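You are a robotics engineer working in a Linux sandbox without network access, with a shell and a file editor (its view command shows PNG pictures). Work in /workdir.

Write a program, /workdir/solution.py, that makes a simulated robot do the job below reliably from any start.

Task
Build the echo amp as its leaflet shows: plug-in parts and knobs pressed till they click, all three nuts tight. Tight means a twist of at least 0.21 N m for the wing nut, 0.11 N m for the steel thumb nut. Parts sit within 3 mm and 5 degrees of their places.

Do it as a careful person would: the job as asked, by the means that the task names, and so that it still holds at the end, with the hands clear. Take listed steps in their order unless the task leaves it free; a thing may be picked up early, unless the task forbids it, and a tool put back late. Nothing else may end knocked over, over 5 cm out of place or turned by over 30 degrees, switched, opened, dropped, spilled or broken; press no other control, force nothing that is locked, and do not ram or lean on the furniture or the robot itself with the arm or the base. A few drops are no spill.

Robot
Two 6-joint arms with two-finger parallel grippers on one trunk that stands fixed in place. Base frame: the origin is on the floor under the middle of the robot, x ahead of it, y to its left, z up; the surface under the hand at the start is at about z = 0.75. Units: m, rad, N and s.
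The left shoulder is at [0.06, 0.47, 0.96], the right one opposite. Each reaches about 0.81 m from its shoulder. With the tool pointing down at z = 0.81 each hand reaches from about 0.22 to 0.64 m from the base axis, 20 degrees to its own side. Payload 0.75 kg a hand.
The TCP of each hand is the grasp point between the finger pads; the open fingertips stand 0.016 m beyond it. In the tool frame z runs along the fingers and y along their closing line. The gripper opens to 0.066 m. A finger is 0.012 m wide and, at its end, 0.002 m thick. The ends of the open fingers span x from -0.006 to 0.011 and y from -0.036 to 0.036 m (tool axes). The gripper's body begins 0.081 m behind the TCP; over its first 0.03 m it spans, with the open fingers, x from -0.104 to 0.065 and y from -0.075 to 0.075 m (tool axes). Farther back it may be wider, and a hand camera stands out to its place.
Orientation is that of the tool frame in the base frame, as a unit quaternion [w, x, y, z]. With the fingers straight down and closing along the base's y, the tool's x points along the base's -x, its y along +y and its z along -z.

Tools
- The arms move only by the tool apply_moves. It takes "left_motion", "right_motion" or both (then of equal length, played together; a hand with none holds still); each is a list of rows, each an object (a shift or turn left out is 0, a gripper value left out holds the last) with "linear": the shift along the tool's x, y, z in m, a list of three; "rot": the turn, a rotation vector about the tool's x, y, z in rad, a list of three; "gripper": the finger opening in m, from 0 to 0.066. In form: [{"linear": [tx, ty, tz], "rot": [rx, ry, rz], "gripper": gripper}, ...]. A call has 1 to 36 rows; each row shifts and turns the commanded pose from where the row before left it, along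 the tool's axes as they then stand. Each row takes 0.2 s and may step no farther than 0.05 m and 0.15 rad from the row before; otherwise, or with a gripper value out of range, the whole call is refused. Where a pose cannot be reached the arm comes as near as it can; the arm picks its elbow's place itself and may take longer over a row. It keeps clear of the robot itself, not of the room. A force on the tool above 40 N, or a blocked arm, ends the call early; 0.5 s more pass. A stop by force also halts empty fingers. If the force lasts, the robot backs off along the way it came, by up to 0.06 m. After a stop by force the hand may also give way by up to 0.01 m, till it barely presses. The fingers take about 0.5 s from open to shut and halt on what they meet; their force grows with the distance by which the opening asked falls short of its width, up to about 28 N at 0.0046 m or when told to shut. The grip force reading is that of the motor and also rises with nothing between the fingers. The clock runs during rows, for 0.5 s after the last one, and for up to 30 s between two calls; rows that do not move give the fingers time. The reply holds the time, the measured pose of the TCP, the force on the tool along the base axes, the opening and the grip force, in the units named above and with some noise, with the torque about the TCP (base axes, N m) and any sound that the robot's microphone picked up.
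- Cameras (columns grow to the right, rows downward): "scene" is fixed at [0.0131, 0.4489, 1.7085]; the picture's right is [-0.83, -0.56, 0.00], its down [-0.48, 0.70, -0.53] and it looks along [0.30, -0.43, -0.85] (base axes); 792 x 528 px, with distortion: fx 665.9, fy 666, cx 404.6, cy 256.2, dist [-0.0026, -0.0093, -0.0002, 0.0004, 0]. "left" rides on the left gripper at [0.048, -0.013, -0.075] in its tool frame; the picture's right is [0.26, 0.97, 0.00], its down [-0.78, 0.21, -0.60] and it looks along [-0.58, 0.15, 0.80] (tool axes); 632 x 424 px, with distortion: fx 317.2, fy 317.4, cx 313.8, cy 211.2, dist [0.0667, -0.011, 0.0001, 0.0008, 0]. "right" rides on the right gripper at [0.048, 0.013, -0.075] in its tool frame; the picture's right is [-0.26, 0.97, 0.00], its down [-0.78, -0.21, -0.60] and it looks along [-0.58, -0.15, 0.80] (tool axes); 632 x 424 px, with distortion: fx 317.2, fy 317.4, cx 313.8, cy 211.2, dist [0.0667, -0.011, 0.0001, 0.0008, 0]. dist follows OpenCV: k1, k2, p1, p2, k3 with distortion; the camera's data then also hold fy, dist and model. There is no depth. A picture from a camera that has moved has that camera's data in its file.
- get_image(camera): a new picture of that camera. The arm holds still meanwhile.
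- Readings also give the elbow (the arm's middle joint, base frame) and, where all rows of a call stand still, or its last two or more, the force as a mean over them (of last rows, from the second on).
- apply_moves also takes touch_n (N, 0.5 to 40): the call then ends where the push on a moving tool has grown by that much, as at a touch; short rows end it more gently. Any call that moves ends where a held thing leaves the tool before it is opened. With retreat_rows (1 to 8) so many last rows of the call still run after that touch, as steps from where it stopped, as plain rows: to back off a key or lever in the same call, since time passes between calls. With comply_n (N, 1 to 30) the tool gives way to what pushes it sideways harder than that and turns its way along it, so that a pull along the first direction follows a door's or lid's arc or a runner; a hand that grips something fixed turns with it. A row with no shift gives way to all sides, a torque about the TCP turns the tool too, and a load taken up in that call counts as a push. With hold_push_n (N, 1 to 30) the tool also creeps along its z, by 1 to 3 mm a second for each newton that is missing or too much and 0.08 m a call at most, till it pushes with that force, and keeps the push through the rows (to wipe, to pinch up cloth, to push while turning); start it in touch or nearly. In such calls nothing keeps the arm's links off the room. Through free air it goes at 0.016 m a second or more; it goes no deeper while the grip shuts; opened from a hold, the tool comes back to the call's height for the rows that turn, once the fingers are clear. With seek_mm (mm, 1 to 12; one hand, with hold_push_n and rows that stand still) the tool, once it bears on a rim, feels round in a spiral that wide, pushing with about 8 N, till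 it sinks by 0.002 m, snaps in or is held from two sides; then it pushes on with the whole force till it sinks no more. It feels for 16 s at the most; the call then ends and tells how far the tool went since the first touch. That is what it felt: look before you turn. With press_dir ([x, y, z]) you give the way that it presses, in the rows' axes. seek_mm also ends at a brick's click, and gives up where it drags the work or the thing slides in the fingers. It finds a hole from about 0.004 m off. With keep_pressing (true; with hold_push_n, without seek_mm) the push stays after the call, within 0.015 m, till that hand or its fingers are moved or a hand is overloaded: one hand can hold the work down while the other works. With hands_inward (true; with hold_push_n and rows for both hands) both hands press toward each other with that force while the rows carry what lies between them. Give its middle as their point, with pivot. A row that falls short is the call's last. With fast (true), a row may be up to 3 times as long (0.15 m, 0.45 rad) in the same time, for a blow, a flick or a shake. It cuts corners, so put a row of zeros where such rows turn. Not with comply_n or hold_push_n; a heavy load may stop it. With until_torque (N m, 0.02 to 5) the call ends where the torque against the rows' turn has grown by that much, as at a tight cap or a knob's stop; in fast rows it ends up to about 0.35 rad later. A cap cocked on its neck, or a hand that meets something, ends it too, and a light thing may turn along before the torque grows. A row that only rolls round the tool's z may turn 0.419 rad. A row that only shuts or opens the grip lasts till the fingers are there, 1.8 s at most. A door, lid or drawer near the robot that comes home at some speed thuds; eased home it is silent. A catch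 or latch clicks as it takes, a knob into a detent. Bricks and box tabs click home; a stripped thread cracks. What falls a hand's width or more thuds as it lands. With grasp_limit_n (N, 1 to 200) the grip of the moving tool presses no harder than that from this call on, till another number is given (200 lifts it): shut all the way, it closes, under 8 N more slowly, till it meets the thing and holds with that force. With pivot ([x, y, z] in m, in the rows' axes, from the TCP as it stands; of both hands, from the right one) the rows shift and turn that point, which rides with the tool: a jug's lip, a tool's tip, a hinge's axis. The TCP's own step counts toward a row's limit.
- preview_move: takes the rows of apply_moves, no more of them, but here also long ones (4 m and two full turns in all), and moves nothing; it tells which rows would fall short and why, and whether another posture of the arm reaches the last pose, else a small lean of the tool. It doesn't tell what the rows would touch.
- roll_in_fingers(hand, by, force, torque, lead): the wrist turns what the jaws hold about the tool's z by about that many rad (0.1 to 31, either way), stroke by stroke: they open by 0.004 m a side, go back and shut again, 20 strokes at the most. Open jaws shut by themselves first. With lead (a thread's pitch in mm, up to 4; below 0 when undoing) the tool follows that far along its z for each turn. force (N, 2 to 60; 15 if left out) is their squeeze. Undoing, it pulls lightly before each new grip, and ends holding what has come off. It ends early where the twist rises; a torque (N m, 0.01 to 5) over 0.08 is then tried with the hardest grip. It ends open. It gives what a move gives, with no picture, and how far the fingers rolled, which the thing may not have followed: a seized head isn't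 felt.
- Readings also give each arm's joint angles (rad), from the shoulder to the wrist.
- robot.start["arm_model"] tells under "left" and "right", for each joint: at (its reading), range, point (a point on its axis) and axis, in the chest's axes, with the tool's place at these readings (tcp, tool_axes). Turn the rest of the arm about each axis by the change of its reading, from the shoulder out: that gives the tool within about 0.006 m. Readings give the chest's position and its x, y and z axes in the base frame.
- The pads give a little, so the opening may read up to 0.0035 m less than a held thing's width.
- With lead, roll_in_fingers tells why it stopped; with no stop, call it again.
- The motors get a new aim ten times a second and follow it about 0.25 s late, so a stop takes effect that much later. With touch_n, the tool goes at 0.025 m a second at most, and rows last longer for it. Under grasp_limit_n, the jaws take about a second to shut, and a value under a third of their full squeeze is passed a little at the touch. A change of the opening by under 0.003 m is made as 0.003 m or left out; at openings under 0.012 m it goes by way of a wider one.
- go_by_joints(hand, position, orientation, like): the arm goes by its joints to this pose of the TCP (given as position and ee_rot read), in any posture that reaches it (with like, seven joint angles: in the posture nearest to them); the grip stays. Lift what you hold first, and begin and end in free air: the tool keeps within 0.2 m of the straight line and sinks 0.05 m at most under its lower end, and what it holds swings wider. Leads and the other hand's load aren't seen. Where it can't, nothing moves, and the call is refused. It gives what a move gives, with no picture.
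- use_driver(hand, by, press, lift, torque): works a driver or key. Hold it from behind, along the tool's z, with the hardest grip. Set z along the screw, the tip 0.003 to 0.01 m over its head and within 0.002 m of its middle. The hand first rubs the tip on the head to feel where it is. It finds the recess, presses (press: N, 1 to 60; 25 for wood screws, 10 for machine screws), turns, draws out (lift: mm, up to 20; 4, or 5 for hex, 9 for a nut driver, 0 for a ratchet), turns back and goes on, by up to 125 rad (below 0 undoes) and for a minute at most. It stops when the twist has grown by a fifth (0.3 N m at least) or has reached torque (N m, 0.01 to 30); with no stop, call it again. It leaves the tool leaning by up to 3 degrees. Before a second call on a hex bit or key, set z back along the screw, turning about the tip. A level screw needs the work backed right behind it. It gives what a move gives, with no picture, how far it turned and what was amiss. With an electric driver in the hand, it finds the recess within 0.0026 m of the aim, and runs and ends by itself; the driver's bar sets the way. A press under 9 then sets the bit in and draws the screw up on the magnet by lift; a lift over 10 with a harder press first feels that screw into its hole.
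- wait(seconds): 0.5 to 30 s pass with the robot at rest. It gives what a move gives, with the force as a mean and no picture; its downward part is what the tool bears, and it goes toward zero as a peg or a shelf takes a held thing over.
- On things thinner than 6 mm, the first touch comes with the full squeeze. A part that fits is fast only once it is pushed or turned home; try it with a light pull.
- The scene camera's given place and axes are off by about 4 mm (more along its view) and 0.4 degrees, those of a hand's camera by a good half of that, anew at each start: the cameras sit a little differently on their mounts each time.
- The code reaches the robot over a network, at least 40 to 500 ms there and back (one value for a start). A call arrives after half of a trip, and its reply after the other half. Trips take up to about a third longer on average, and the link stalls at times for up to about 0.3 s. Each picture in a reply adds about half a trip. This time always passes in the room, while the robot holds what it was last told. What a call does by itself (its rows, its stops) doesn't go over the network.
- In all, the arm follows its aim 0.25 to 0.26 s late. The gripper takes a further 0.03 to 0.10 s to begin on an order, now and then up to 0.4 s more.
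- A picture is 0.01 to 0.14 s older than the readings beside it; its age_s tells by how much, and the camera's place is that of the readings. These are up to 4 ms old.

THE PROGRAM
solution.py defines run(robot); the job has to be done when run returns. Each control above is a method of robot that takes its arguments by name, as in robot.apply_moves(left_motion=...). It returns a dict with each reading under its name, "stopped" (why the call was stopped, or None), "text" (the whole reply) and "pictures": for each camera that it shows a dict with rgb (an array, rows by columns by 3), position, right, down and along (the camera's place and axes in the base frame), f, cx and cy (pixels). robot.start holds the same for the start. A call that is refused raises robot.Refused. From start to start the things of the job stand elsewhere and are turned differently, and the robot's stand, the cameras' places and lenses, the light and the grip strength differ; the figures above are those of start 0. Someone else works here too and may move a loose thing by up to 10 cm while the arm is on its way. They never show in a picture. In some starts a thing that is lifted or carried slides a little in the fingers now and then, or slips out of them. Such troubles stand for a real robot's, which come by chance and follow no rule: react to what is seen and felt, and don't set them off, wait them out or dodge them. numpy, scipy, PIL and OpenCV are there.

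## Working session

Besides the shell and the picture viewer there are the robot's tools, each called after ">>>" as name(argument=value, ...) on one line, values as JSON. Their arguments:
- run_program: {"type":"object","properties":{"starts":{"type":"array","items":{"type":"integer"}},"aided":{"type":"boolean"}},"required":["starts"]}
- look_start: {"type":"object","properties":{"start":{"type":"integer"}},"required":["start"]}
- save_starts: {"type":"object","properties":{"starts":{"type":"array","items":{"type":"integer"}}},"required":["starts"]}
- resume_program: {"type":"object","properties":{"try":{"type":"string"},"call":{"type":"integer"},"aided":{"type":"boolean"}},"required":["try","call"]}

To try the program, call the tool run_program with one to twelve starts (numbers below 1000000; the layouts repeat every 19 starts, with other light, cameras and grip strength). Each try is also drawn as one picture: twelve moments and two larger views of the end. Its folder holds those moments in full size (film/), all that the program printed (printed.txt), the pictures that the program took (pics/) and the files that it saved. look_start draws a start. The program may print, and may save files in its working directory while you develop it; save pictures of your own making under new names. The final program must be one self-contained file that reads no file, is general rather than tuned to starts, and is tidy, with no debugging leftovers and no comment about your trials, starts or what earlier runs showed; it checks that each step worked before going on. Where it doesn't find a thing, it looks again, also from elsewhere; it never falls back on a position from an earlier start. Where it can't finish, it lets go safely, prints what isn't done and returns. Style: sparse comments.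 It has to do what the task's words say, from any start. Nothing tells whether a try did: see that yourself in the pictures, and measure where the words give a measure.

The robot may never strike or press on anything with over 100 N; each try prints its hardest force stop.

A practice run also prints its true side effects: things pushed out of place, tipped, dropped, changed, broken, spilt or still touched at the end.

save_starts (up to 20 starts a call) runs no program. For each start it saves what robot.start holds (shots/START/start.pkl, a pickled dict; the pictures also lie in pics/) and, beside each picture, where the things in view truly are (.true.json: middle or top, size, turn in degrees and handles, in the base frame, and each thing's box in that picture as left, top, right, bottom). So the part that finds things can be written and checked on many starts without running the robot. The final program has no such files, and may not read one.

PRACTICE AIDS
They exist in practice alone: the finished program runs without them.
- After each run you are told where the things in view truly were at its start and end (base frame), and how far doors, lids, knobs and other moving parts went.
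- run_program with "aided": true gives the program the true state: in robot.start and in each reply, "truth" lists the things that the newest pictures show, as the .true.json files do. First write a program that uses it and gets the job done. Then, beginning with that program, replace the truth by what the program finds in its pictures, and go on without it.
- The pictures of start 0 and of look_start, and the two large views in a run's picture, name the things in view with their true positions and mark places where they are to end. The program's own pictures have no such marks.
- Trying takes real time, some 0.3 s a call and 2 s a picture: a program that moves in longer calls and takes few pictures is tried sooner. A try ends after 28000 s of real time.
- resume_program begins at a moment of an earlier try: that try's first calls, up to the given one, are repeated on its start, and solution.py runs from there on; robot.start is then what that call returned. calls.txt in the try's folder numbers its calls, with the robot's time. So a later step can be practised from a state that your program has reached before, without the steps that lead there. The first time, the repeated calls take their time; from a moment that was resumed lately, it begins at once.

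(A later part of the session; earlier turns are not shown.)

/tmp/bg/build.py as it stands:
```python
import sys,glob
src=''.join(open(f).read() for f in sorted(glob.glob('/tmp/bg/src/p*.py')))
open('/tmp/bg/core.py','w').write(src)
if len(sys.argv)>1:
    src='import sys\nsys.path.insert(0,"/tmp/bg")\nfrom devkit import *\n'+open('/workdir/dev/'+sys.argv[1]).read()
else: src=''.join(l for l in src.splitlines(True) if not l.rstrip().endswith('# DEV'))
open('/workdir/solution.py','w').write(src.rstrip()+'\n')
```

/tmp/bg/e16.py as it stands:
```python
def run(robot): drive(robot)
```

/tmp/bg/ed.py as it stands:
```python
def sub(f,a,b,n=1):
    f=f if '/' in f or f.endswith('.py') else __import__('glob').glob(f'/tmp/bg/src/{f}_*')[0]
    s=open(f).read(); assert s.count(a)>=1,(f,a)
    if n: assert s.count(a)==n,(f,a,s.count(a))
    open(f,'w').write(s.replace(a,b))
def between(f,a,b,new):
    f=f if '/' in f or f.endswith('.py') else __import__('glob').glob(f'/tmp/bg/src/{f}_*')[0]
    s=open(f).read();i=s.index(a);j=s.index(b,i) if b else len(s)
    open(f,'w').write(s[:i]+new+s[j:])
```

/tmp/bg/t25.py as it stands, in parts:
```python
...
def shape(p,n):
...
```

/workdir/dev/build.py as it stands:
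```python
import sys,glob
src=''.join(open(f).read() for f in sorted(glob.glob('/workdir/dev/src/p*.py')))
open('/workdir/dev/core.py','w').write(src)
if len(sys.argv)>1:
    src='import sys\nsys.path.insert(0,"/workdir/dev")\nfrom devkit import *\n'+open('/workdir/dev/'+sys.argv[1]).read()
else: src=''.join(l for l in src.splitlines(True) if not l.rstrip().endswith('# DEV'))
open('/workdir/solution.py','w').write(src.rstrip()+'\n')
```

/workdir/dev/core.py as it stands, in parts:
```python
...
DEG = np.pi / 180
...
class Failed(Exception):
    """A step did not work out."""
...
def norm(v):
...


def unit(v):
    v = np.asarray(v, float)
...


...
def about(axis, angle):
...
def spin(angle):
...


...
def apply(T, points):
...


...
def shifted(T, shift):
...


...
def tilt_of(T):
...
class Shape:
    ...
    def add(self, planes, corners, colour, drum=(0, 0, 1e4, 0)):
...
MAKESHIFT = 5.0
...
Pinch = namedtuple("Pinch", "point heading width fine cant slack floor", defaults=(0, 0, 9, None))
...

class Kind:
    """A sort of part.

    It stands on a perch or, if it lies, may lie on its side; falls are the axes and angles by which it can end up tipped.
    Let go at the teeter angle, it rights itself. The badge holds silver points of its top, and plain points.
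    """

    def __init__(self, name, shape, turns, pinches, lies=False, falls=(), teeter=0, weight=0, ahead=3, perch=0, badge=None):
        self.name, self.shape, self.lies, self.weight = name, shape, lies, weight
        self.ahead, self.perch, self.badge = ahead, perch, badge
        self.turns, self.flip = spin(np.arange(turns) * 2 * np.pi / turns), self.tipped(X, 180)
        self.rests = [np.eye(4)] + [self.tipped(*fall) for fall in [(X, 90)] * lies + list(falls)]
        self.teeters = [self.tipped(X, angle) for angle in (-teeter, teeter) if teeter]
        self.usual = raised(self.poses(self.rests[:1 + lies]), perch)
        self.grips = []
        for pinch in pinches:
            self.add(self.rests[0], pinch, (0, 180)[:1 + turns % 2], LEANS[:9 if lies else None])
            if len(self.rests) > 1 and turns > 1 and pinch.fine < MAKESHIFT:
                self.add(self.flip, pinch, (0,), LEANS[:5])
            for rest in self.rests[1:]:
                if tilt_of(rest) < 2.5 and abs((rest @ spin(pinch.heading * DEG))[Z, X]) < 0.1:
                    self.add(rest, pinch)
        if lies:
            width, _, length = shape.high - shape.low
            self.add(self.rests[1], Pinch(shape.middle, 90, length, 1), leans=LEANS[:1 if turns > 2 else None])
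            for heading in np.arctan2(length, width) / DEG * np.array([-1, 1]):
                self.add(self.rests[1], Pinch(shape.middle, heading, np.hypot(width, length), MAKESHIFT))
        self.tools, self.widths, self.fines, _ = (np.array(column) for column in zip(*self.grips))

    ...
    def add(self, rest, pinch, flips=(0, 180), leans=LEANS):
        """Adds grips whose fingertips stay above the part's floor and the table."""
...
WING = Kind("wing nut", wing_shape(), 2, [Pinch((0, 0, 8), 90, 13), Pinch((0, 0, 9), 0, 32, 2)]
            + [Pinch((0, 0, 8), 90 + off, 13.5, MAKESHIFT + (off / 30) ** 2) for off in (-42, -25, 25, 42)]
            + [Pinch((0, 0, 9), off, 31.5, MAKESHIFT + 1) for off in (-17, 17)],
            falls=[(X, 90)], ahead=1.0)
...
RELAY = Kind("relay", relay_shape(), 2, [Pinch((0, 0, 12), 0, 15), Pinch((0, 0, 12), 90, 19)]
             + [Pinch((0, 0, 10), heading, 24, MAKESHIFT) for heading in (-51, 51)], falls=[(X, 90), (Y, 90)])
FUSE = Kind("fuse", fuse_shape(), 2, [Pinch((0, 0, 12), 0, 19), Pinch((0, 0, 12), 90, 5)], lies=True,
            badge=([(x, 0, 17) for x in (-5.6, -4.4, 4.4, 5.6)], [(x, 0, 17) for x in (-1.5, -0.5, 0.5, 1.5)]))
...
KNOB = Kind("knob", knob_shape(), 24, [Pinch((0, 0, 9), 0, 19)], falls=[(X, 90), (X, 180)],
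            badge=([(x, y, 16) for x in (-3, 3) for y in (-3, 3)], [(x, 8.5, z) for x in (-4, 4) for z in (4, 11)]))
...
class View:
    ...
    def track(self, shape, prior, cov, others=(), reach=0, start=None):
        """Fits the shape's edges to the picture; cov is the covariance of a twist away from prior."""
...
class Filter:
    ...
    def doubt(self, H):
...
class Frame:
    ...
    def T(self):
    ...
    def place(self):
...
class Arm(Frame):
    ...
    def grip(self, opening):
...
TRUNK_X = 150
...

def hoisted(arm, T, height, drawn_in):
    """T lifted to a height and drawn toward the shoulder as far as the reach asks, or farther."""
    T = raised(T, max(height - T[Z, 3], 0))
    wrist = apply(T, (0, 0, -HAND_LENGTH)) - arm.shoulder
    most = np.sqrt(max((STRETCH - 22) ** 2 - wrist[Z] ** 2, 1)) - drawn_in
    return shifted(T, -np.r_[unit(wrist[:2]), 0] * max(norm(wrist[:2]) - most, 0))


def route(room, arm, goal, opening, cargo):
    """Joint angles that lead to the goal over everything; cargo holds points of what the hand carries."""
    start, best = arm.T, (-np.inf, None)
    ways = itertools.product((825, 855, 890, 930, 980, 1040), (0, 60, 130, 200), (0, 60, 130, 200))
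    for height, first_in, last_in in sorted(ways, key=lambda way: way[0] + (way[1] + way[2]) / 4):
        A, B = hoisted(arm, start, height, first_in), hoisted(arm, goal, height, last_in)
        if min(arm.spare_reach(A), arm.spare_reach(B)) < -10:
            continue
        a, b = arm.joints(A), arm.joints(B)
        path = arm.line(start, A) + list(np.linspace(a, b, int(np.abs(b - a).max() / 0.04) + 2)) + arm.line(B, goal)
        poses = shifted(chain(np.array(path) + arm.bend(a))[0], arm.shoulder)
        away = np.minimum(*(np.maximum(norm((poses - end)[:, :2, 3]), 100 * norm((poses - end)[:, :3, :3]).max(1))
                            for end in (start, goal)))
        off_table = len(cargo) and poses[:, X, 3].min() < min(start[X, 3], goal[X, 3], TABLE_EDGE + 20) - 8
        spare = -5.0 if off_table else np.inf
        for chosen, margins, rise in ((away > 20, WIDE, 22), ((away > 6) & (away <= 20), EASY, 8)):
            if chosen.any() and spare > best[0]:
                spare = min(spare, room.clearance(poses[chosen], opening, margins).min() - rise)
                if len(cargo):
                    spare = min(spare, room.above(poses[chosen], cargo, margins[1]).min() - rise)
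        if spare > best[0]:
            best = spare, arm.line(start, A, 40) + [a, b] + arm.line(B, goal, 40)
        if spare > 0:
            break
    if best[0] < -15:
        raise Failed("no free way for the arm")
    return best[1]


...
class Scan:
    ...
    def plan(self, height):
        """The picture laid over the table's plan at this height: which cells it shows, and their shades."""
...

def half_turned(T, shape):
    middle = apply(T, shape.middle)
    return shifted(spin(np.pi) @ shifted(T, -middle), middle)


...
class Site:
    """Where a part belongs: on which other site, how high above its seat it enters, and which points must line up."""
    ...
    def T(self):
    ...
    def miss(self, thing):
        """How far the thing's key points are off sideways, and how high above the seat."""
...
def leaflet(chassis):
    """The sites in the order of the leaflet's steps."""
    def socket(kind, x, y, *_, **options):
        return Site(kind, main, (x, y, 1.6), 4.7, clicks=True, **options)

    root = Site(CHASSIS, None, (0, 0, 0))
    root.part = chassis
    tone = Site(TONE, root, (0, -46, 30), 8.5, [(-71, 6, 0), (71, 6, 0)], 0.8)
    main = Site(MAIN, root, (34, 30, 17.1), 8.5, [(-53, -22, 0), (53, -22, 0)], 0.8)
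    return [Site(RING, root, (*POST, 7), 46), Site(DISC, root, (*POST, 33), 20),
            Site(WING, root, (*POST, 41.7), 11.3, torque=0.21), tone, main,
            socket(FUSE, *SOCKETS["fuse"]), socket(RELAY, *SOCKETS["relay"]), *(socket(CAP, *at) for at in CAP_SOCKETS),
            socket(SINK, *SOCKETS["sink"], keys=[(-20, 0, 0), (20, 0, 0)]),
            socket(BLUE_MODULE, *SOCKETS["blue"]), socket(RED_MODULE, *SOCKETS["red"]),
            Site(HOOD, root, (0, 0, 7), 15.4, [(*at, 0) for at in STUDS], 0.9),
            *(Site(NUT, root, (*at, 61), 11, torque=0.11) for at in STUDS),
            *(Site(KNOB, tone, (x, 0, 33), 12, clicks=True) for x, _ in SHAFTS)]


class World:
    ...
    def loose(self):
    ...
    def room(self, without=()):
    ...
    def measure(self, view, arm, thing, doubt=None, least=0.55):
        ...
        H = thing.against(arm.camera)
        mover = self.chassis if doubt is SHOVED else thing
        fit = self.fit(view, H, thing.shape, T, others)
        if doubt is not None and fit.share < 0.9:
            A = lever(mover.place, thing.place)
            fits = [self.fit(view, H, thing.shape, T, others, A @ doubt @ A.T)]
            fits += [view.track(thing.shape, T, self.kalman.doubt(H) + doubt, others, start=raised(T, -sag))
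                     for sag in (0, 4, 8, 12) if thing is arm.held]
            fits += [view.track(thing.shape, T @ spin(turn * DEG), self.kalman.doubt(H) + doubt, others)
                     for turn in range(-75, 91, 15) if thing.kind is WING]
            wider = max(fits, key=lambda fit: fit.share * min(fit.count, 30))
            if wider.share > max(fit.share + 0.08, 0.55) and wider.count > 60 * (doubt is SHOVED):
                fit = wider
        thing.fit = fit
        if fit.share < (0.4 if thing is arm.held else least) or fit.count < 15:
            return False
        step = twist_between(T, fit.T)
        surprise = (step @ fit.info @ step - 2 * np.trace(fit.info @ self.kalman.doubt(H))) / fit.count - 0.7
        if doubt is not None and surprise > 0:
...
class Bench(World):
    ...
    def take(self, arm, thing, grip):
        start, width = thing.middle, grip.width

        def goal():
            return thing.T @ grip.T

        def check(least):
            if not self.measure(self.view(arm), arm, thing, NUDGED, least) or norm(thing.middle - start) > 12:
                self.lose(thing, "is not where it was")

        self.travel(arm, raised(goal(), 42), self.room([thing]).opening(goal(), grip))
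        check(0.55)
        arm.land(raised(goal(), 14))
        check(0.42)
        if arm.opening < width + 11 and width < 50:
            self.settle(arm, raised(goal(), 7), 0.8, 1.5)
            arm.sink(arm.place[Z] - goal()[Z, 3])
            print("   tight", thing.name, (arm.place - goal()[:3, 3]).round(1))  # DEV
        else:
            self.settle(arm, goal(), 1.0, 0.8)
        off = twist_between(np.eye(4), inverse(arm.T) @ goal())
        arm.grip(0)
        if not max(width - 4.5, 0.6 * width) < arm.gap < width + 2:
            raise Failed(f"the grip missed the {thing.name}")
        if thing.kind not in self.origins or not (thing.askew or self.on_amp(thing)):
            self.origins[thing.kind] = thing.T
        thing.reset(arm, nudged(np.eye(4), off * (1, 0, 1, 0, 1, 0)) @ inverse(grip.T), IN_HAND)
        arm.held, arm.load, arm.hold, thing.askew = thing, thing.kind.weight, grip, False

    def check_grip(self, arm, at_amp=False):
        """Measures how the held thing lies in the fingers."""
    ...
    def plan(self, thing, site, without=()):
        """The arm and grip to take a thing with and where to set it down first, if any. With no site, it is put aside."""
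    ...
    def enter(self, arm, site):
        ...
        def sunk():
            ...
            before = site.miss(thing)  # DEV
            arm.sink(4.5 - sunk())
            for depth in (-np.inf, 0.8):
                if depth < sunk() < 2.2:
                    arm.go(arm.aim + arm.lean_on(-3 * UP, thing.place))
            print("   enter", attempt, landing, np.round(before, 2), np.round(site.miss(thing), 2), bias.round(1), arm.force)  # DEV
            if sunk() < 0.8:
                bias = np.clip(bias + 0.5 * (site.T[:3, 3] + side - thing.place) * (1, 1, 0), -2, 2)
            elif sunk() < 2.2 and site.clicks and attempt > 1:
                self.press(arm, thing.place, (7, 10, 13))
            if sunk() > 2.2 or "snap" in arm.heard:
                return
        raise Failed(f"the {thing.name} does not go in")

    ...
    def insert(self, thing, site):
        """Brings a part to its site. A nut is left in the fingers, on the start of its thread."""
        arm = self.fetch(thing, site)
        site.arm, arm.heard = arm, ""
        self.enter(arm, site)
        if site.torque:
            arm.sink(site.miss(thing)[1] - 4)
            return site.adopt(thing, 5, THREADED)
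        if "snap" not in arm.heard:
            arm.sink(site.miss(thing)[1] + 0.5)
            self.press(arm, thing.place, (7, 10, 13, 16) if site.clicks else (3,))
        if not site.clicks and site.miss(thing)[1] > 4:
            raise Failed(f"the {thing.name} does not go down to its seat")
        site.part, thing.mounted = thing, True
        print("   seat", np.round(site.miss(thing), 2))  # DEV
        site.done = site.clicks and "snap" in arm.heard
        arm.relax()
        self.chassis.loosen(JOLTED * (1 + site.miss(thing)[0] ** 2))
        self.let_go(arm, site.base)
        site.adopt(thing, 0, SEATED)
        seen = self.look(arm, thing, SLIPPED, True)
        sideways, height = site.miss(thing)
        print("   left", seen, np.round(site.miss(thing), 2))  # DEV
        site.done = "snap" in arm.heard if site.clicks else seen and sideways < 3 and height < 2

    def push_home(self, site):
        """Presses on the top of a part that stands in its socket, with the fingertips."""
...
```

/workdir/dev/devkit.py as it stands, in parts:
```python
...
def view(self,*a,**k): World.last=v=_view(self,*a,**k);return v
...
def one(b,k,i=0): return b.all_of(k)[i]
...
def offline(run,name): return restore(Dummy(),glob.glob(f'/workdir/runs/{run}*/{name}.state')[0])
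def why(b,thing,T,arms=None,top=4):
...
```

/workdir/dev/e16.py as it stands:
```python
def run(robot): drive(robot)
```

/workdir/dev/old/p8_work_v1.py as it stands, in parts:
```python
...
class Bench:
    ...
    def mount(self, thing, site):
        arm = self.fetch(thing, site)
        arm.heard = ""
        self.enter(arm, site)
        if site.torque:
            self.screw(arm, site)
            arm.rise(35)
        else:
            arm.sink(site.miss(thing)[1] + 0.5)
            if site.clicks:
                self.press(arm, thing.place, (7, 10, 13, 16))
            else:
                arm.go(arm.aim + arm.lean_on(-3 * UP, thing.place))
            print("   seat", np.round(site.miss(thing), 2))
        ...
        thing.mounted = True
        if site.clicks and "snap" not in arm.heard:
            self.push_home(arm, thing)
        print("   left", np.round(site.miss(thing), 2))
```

```bash
cd /workdir/dev; cat > _p.py <<'E'
from ed import *
sub('p2','''class Kind:
''','''def skewed(point, width, length):
    """Pinches that meet a block's faces at a slant. It turns toward them by some angle as the fingers shut."""
    return [Pinch(point, heading, np.abs(about(Z, heading * DEG)[X, :2]) @ (width, length), MAKESHIFT)
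            for heading in (-62, -28, 28, 62)]


class Kind:
''')
sub('p2','''            for heading in np.arctan2(length, width) / DEG * np.array([-1, 1]):
                self.add(self.rests[1], Pinch(shape.middle, heading, np.hypot(width, length), MAKESHIFT))
''','''            for pinch in skewed(shape.middle, width, length):
                self.add(self.rests[1], pinch)
''')
sub('p2','''             + [Pinch((0, 0, 10), heading, 24, MAKESHIFT) for heading in (-51, 51)], falls''','''             + skewed((0, 0, 10), 15, 19), falls''')
sub('p7','''def half_turned(T, shape):
    middle = apply(T, shape.middle)
    return shifted(spin(np.pi) @ shifted(T, -middle), middle)''','''def swivelled(T, shape, angle=np.pi):
    middle = apply(T, shape.middle)
    return shifted(spin(angle) @ shifted(T, -middle), middle)''')
for f in ('p7','p8','p9'): sub(f,'half_turned','swivelled',0)
sub('p8','''            fits += [view.track(thing.shape, T @ spin(turn * DEG), self.kalman.doubt(H) + doubt, others)
                     for turn in range(-75, 91, 15) if thing.kind is WING]
''','''            unsure = 85 if thing.kind is WING else 28 * (thing is arm.held and arm.hold.fine >= MAKESHIFT)
            fits += [view.track(thing.shape, swivelled(T, thing.shape, turn * DEG), self.kalman.doubt(H) + doubt, others)
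                     for turn in range(-84, 85, 14) if 0 < abs(turn) <= unsure]
''')
sub('p8','''Site(KNOB, tone, (x, 0, 33), 12, clicks=True)''','''Site(KNOB, tone, (x, 0, 33), 11, clicks=True)''')
sub('p9','''        if not max(width - 4.5, 0.6 * width) < arm.gap < width + 2:''','''        if not max(width - 4.5 if grip.fine < MAKESHIFT else 0, 0.55 * width) < arm.gap < width + 2:''')
sub('p9','''            elif sunk() < 2.2 and site.clicks and attempt > 1:''','''            elif sunk() < 2.2 and site.clicks and attempt > 1 and thing.kind is not KNOB:''')
sub('p9','''        site.arm, arm.heard = arm, ""
''','''        site.arm, arm.heard, gap = arm, "", arm.gap
''')
sub('p9','''        if not site.clicks and site.miss(thing)[1] > 4:
''','''        if site.clicks and "snap" not in arm.heard:
            self.check_grip(arm, True)
            if "snap" not in arm.heard and (abs(arm.gap - gap) > 1.5 or site.miss(thing)[0] > 4):
                raise Failed(f"the {thing.name} has slipped off its socket")
        if not site.clicks and site.miss(thing)[1] > 4:
''')
sub('p6','''def hoisted(arm, T, height, drawn_in):
    """T lifted to a height and drawn toward the shoulder as far as the reach asks, or farther."""''','''def hoisted(arm, T, height, drawn_in, least_x):
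    """T lifted to a height and drawn toward the shoulder as far as the reach asks, or farther, but kept off the trunk."""''')
sub('p6','''    return shifted(T, -np.r_[unit(wrist[:2]), 0] * max(norm(wrist[:2]) - most, 0))
''','''    T = shifted(T, -np.r_[unit(wrist[:2]), 0] * max(norm(wrist[:2]) - most, 0))
    return shifted(T, (max(least_x - T[X, 3], 0), 0, 0))
''')
sub('p6','''(0, 60, 130, 200), (0, 60, 130, 200))
    for height, first_in, last_in in sorted(ways, key=lambda way: way[0] + (way[1] + way[2]) / 4):
        A, B = hoisted(arm, start, height, first_in), hoisted(arm, goal, height, last_in)
''','''(0, 60, 130, 200), (0, 60, 130, 200), (0, TRUNK_X + 150))
    for height, first_in, last_in, least_x in sorted(ways, key=lambda way: way[0] + sum(way[1:]) / 4):
        A, B = hoisted(arm, start, height, first_in, least_x), hoisted(arm, goal, height, last_in, least_x)
''')
E
python3 _p.py && python3 build.py e16.py; grep -l half_turned *.py; cat > /tmp/q.py <<'E'
import sys;sys.path.insert(0,'/workdir/dev')
from devkit import *
for run in ('066_start231','066_start235','066_start225'):
    b=offline(run,'s7_0');t=one(b,FUSE);t0=time.time();a,g,tu,stop=b.plan(t,b.sites[5]);print(run,t.middle,g,FUSE.widths[g],180-tilt_of(t.T@tu@FUSE.tools[g])/DEG,b.total,time.time()-t0);why(b,t,t.T,top=3)
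b=offline('066_start228','f2');arm=b.arms[0];site=b.sites[-1]
def tr(arm,goal,opening): print(len(route(b.room(),arm,goal,37,np.zeros((0,3)))));raise KeyError
b.travel=tr
try: b.push_home(site)
except KeyError: pass
for s in ('s20_0','s20_1'):
    b=offline('066_start228',s);t=b.loose()[0];print(t.place,(b.ground[t.place[0].astype(int)-100,900:1300]>760).sum(),(b.ground[:,1112]<1400).sum()+100);why(b,t,t.T)
E
python3 /tmp/q.py; grep -B9 -A4 "^FAIL" ../runs/066_start230/log.txt | head -16 | cut -c1-160;  grep -A12 "^FAIL.*right hand" ../runs/066_start238/log.txt | cut -c1-200
```

```text
_p.py
fallback_056.py
t17.py
066_start231 [ 676.28 -225.91  752.36] 115 24.603904891247268 39.975968277976136 24.780036873340244 1.2570266723632812
     r g113 w24.603904891247268 lean 32 cost 7.5 spare 25 body/tip/shank [28.  0. 19.]
     r g103 w23.88032183861945 lean 40 cost 9.3 spare 39 body/tip/shank [ 9.  0. 18.]
     r g129 w24.603904891247268 lean 40 cost 9.5 spare 32 body/tip/shank [21.  0. 16.]
066_start235 [ 701.08 -247.83  752.4 ] 102 23.88032183861945 40.08782405596597 25.045837290054294 1.0714821815490723
     r g90 w23.88032183861945 lean 40 cost 6.8 spare 24 body/tip/shank [21.  0. 20.]
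     r g102 w23.88032183861945 lean 40 cost 6.8 spare 25 body/tip/shank [ 8.  0. 18.]
     r g116 w24.603904891247268 lean 40 cost 9.4 spare 38 body/tip/shank [21.  0. 20.]
066_start225 [ 611.11 -301.81  752.42] 115 24.603904891247268 39.975251516181714 25.828546916942564 1.2619926929473877
     r g113 w24.603904891247268 lean 32 cost 7.0 spare 59 body/tip/shank [28.  0. 22.]
     r g87 w23.88032183861945 lean 32 cost 7.0 spare 65 body/tip/shank [28.  0. 21.]
     r g129 w24.603904891247268 lean 40 cost 9.2 spare 57 body/tip/shank [ 4.  0. 20.]
4
[603.6  212.35 750.16] 195 691
     l g27 w19 lean 50 cost inf spare 24 body/tip/shank [ 5. -8. 17.]
     l g12 w19 lean 48 cost inf spare 26 body/tip/shank [ 8. -8. 18.]
     l g43 w19 lean 42 cost inf spare 29 body/tip/shank [ 4. -9. 18.]
     l g9 w19 lean 40 cost inf spare 30 body/tip/shank [ 9. -9. 19.]
[603.81 212.49 750.38] 179 689
     l g7 w19 lean 32 cost 7.1 spare 65 body/tip/shank [16.  2. 23.]
     l g7 w19 lean 32 cost 7.2 spare 33 body/tip/shank [30.  2. 23.]
     l g7 w19 lean 32 cost 4.0 spare 68 body/tip/shank [29.  2. 23.]
     l g7 w19 lean 32 cost 4.0 spare 54 body/tip/shank [29.  2. 23.]
   haul left [-150.  -20.    0.] [-0.1 -0.5  0. ] 7.7
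  v8 l|chass 0.59/98 1.2 0.9
   haul left [-99. -14.   1.] [-0.1 -1.2 -0.2] 7.7
  v9 l|chass 0.44/68 2.3 0.7
   haul left [-38.  -1.   1.] [-0.1 -2.   0.3] 7.7
  v10 l|chass 0.41/61 1.7 1.2
   haul left [-0. -3. -0.] [-0.1 -1.  -0.2] 7.9
  v11 l|chass NO 0.43/215 0.0 0.0

FAIL Failed('the chassis is not where it was left') haul:2057 < make_room:2430 < work:2482
SAVED f1 call 144 t 233.8
Setback: the chassis is not where it was left.

SAVED s1_1 call 210 t 333.5
--
   haul left [-10. -10.  -0.] [-0.1  0.3 -0. ] 7.7
FAIL Stopped('stopped in row 6 (right hand): the held thing left the tool; the commanded pose is now the measured one') call:1031 < follow:1049 < steer:1891 < travel:1877 < enter:2214 < insert:2258 < 
SAVED f2 call 562 t 707.3
Setback: stopped in row 6 (right hand): the held thing left the tool; the commanded pose is now the measured one.
|main 1.15a* 0.19 0.08SAVED s6_2 call 629 t 810.5
===== 6 main board

FAIL Failed('no way to bring the main board to its place') lift:2173 < fetch:2194 < insert:2256 < fill:2452 < work:2484
SAVED f3 call 629 t 810.5
Setback: no way to bring the main board to its place.
|main 1.11a* 0.25 0.22SAVED s6_3 call 694 t 913.9
===== 6 main board
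PLAN main board right grip 31 54.0 tilt 29 at [ 469. -228.  758.] stop (array([ 490., -420.,  750.]), 0) 17.4
  v53 r|main  0.72/495 0.7 1.0
```

```bash
cd /workdir/dev; ls; df -h /workdir | tail -1; wc -l src/*; ls ../runs | tail -15
```

```text
__pycache__
_p.py
_t.py
around.py
bench.py
build.py
ch_poses.pkl
core.py
crop.py
devkit.py
devmodels.py
dl.sh
e1.py
e10.py
e11.py
e12.py
e13.py
e14.py
e15.py
e16.py
e17.py
e18.py
e19.py
e2.py
e3.py
e4.py
e5.py
e6.py
e7.py
e8.py
e9.py
ed.py
fallback_056.py
fl.sh
jl.py
kin.py
meas.py
mem.py
mon.sh
old
par.json
plot.py
refine.py
s1_0.state
sheet.py
show.py
src
sv.py
t1.py
t10.py
t11.py
t12.py
t13.py
t14.py
t15.py
t16.py
t17.py
t18.py
t19.py
t2.py
t20.py
t21.py
t22.py
t23.py
t24.py
t25.py
t26.py
t27.py
t28.py
t3.py
t30.py
t31.py
t32.py
t33.py
t34.py
t35.py
t36.py
t37.py
t4.py
t40.py
t41.py
t42.py
t43.py
t44.py
t45.py
t46.py
t47.py
t48.py
t49.py
t5.py
t50.py
t51.py
t6.py
t7.py
t8.py
t9.py
top.py
tr.py
/dev/vda        252G   31G   51G  38% /
   257 src/p1_geom.py
   305 src/p2_parts.py
   245 src/p3_vision.py
    83 src/p4_filter.py
   249 src/p5_arm.py
   143 src/p6_room.py
   221 src/p7_find.py
   367 src/p8_world.py
   496 src/p9_bench.py
   161 src/pA_job.py
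  2527 total
065_start225
065_start226
065_start227
066_start225
066_start228
066_start229
066_start230
066_start231
066_start232
066_start233
066_start234
066_start235
066_start236
066_start237
066_start238
```

```bash
cd /workdir/dev; python3 build.py e16.py; python3 t49.py 066 2>&1 | tail -30; for r in ../runs/05[0-9]_* ../runs/06[0-4]_*; do rm -rf $r/pics; done; df -h /workdir | tail -1
```

```text
start225 r 14 x 319 mean [ 5.   3.9  3.5 12.7  0.7] min [ 3.8  2.4  2.  10.4] maxshift 1.4
start225 l 14 x 341 mean [ 5.   4.2  3.8 13.6  1. ] min [ 4.   2.6  2.3 11.9] maxshift 1.4
start228 l 15 x 306 mean [ 5.   4.1  3.6 14.4  1.5] min [ 4.   1.8  1.4 11.3] maxshift 3.1
start228 r 14 x 311 mean [ 5.   4.3  3.6 13.5  0.6] min [ 4.2  3.   1.7 11. ] maxshift 1.1
start229 l 14 x 316 mean [ 4.6  3.5  3.2 14.5  2.2] min [ 3.2  2.3  1.9 12.9] maxshift 2.7
start229 r 15 x 312 mean [ 4.4  3.4  2.2 11.8  0.6] min [3.2 1.6 0.7 9.3] maxshift 1.3
start230 l 16 x 304 mean [ 4.9  4.2  3.1 14.6  2.2] min [ 4.1  3.   1.9 12.7] maxshift 4.1
start230 r 15 x 314 mean [ 4.7  3.5  2.8 12.9  1.2] min [ 3.6  1.6  1.1 11.2] maxshift 2.1
start232 l 14 x 284 mean [ 6.1  5.1  4.4 14.9  1. ] min [ 5.1  2.9  2.3 12.5] maxshift 1.8
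start232 r 15 x 306 mean [ 6.   4.9  4.3 14.1  0.9] min [ 4.9  3.5  2.9 11.8] maxshift 2.0
start233 l 15 x 298 mean [ 4.8  3.8  3.1 13.6  0.8] min [ 3.6  2.1  1.7 11.6] maxshift 1.9
start233 r 15 x 302 mean [ 5.5  4.4  3.3 12.6  0.9] min [ 3.6  2.8  1.5 10.3] maxshift 1.9
start234 l 15 x 347 mean [ 5.4  4.6  3.8 14.   1.8] min [ 4.6  3.7  1.8 11.4] maxshift 2.9
start234 r 14 x 336 mean [ 5.2  4.3  3.7 13.7  1.3] min [ 4.1  3.3  2.3 12.2] maxshift 1.9
start235 l 15 x 354 mean [ 4.5  3.7  3.1 13.8  1.6] min [ 3.5  2.4  1.6 12.1] maxshift 3.1
start235 r 15 x 355 mean [ 4.6  3.4  2.4 12.6  1.3] min [3.5 0.9 0.6 9.3] maxshift 2.4
start236 l 13 x 300 mean [ 4.9  4.   3.  13.7  1. ] min [ 3.7  2.6  1.4 12.5] maxshift 2.3
start236 r 14 x 308 mean [ 4.8  3.6  2.6 12.9  1.2] min [ 3.2  2.1  1.3 11.5] maxshift 2.2
start237 l 14 x 295 mean [ 4.5  3.7  3.1 14.3  1.3] min [ 3.6  2.6  2.1 12.7] maxshift 2.1
start237 r 15 x 323 mean [ 5.   4.1  3.  12.8  1. ] min [ 3.4  2.7  0.8 10.4] maxshift 1.4
start238 l 14 x 295 mean [ 4.4  3.8  3.3 13.7  0.8] min [ 3.1  2.4  1.4 11.9] maxshift 1.6
start238 r 15 x 342 mean [ 4.9  4.1  3.  13.   1.3] min [ 3.3  2.9  0.9 11.5] maxshift 2.0
/dev/vda        252G   29G   53G  36% /
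```

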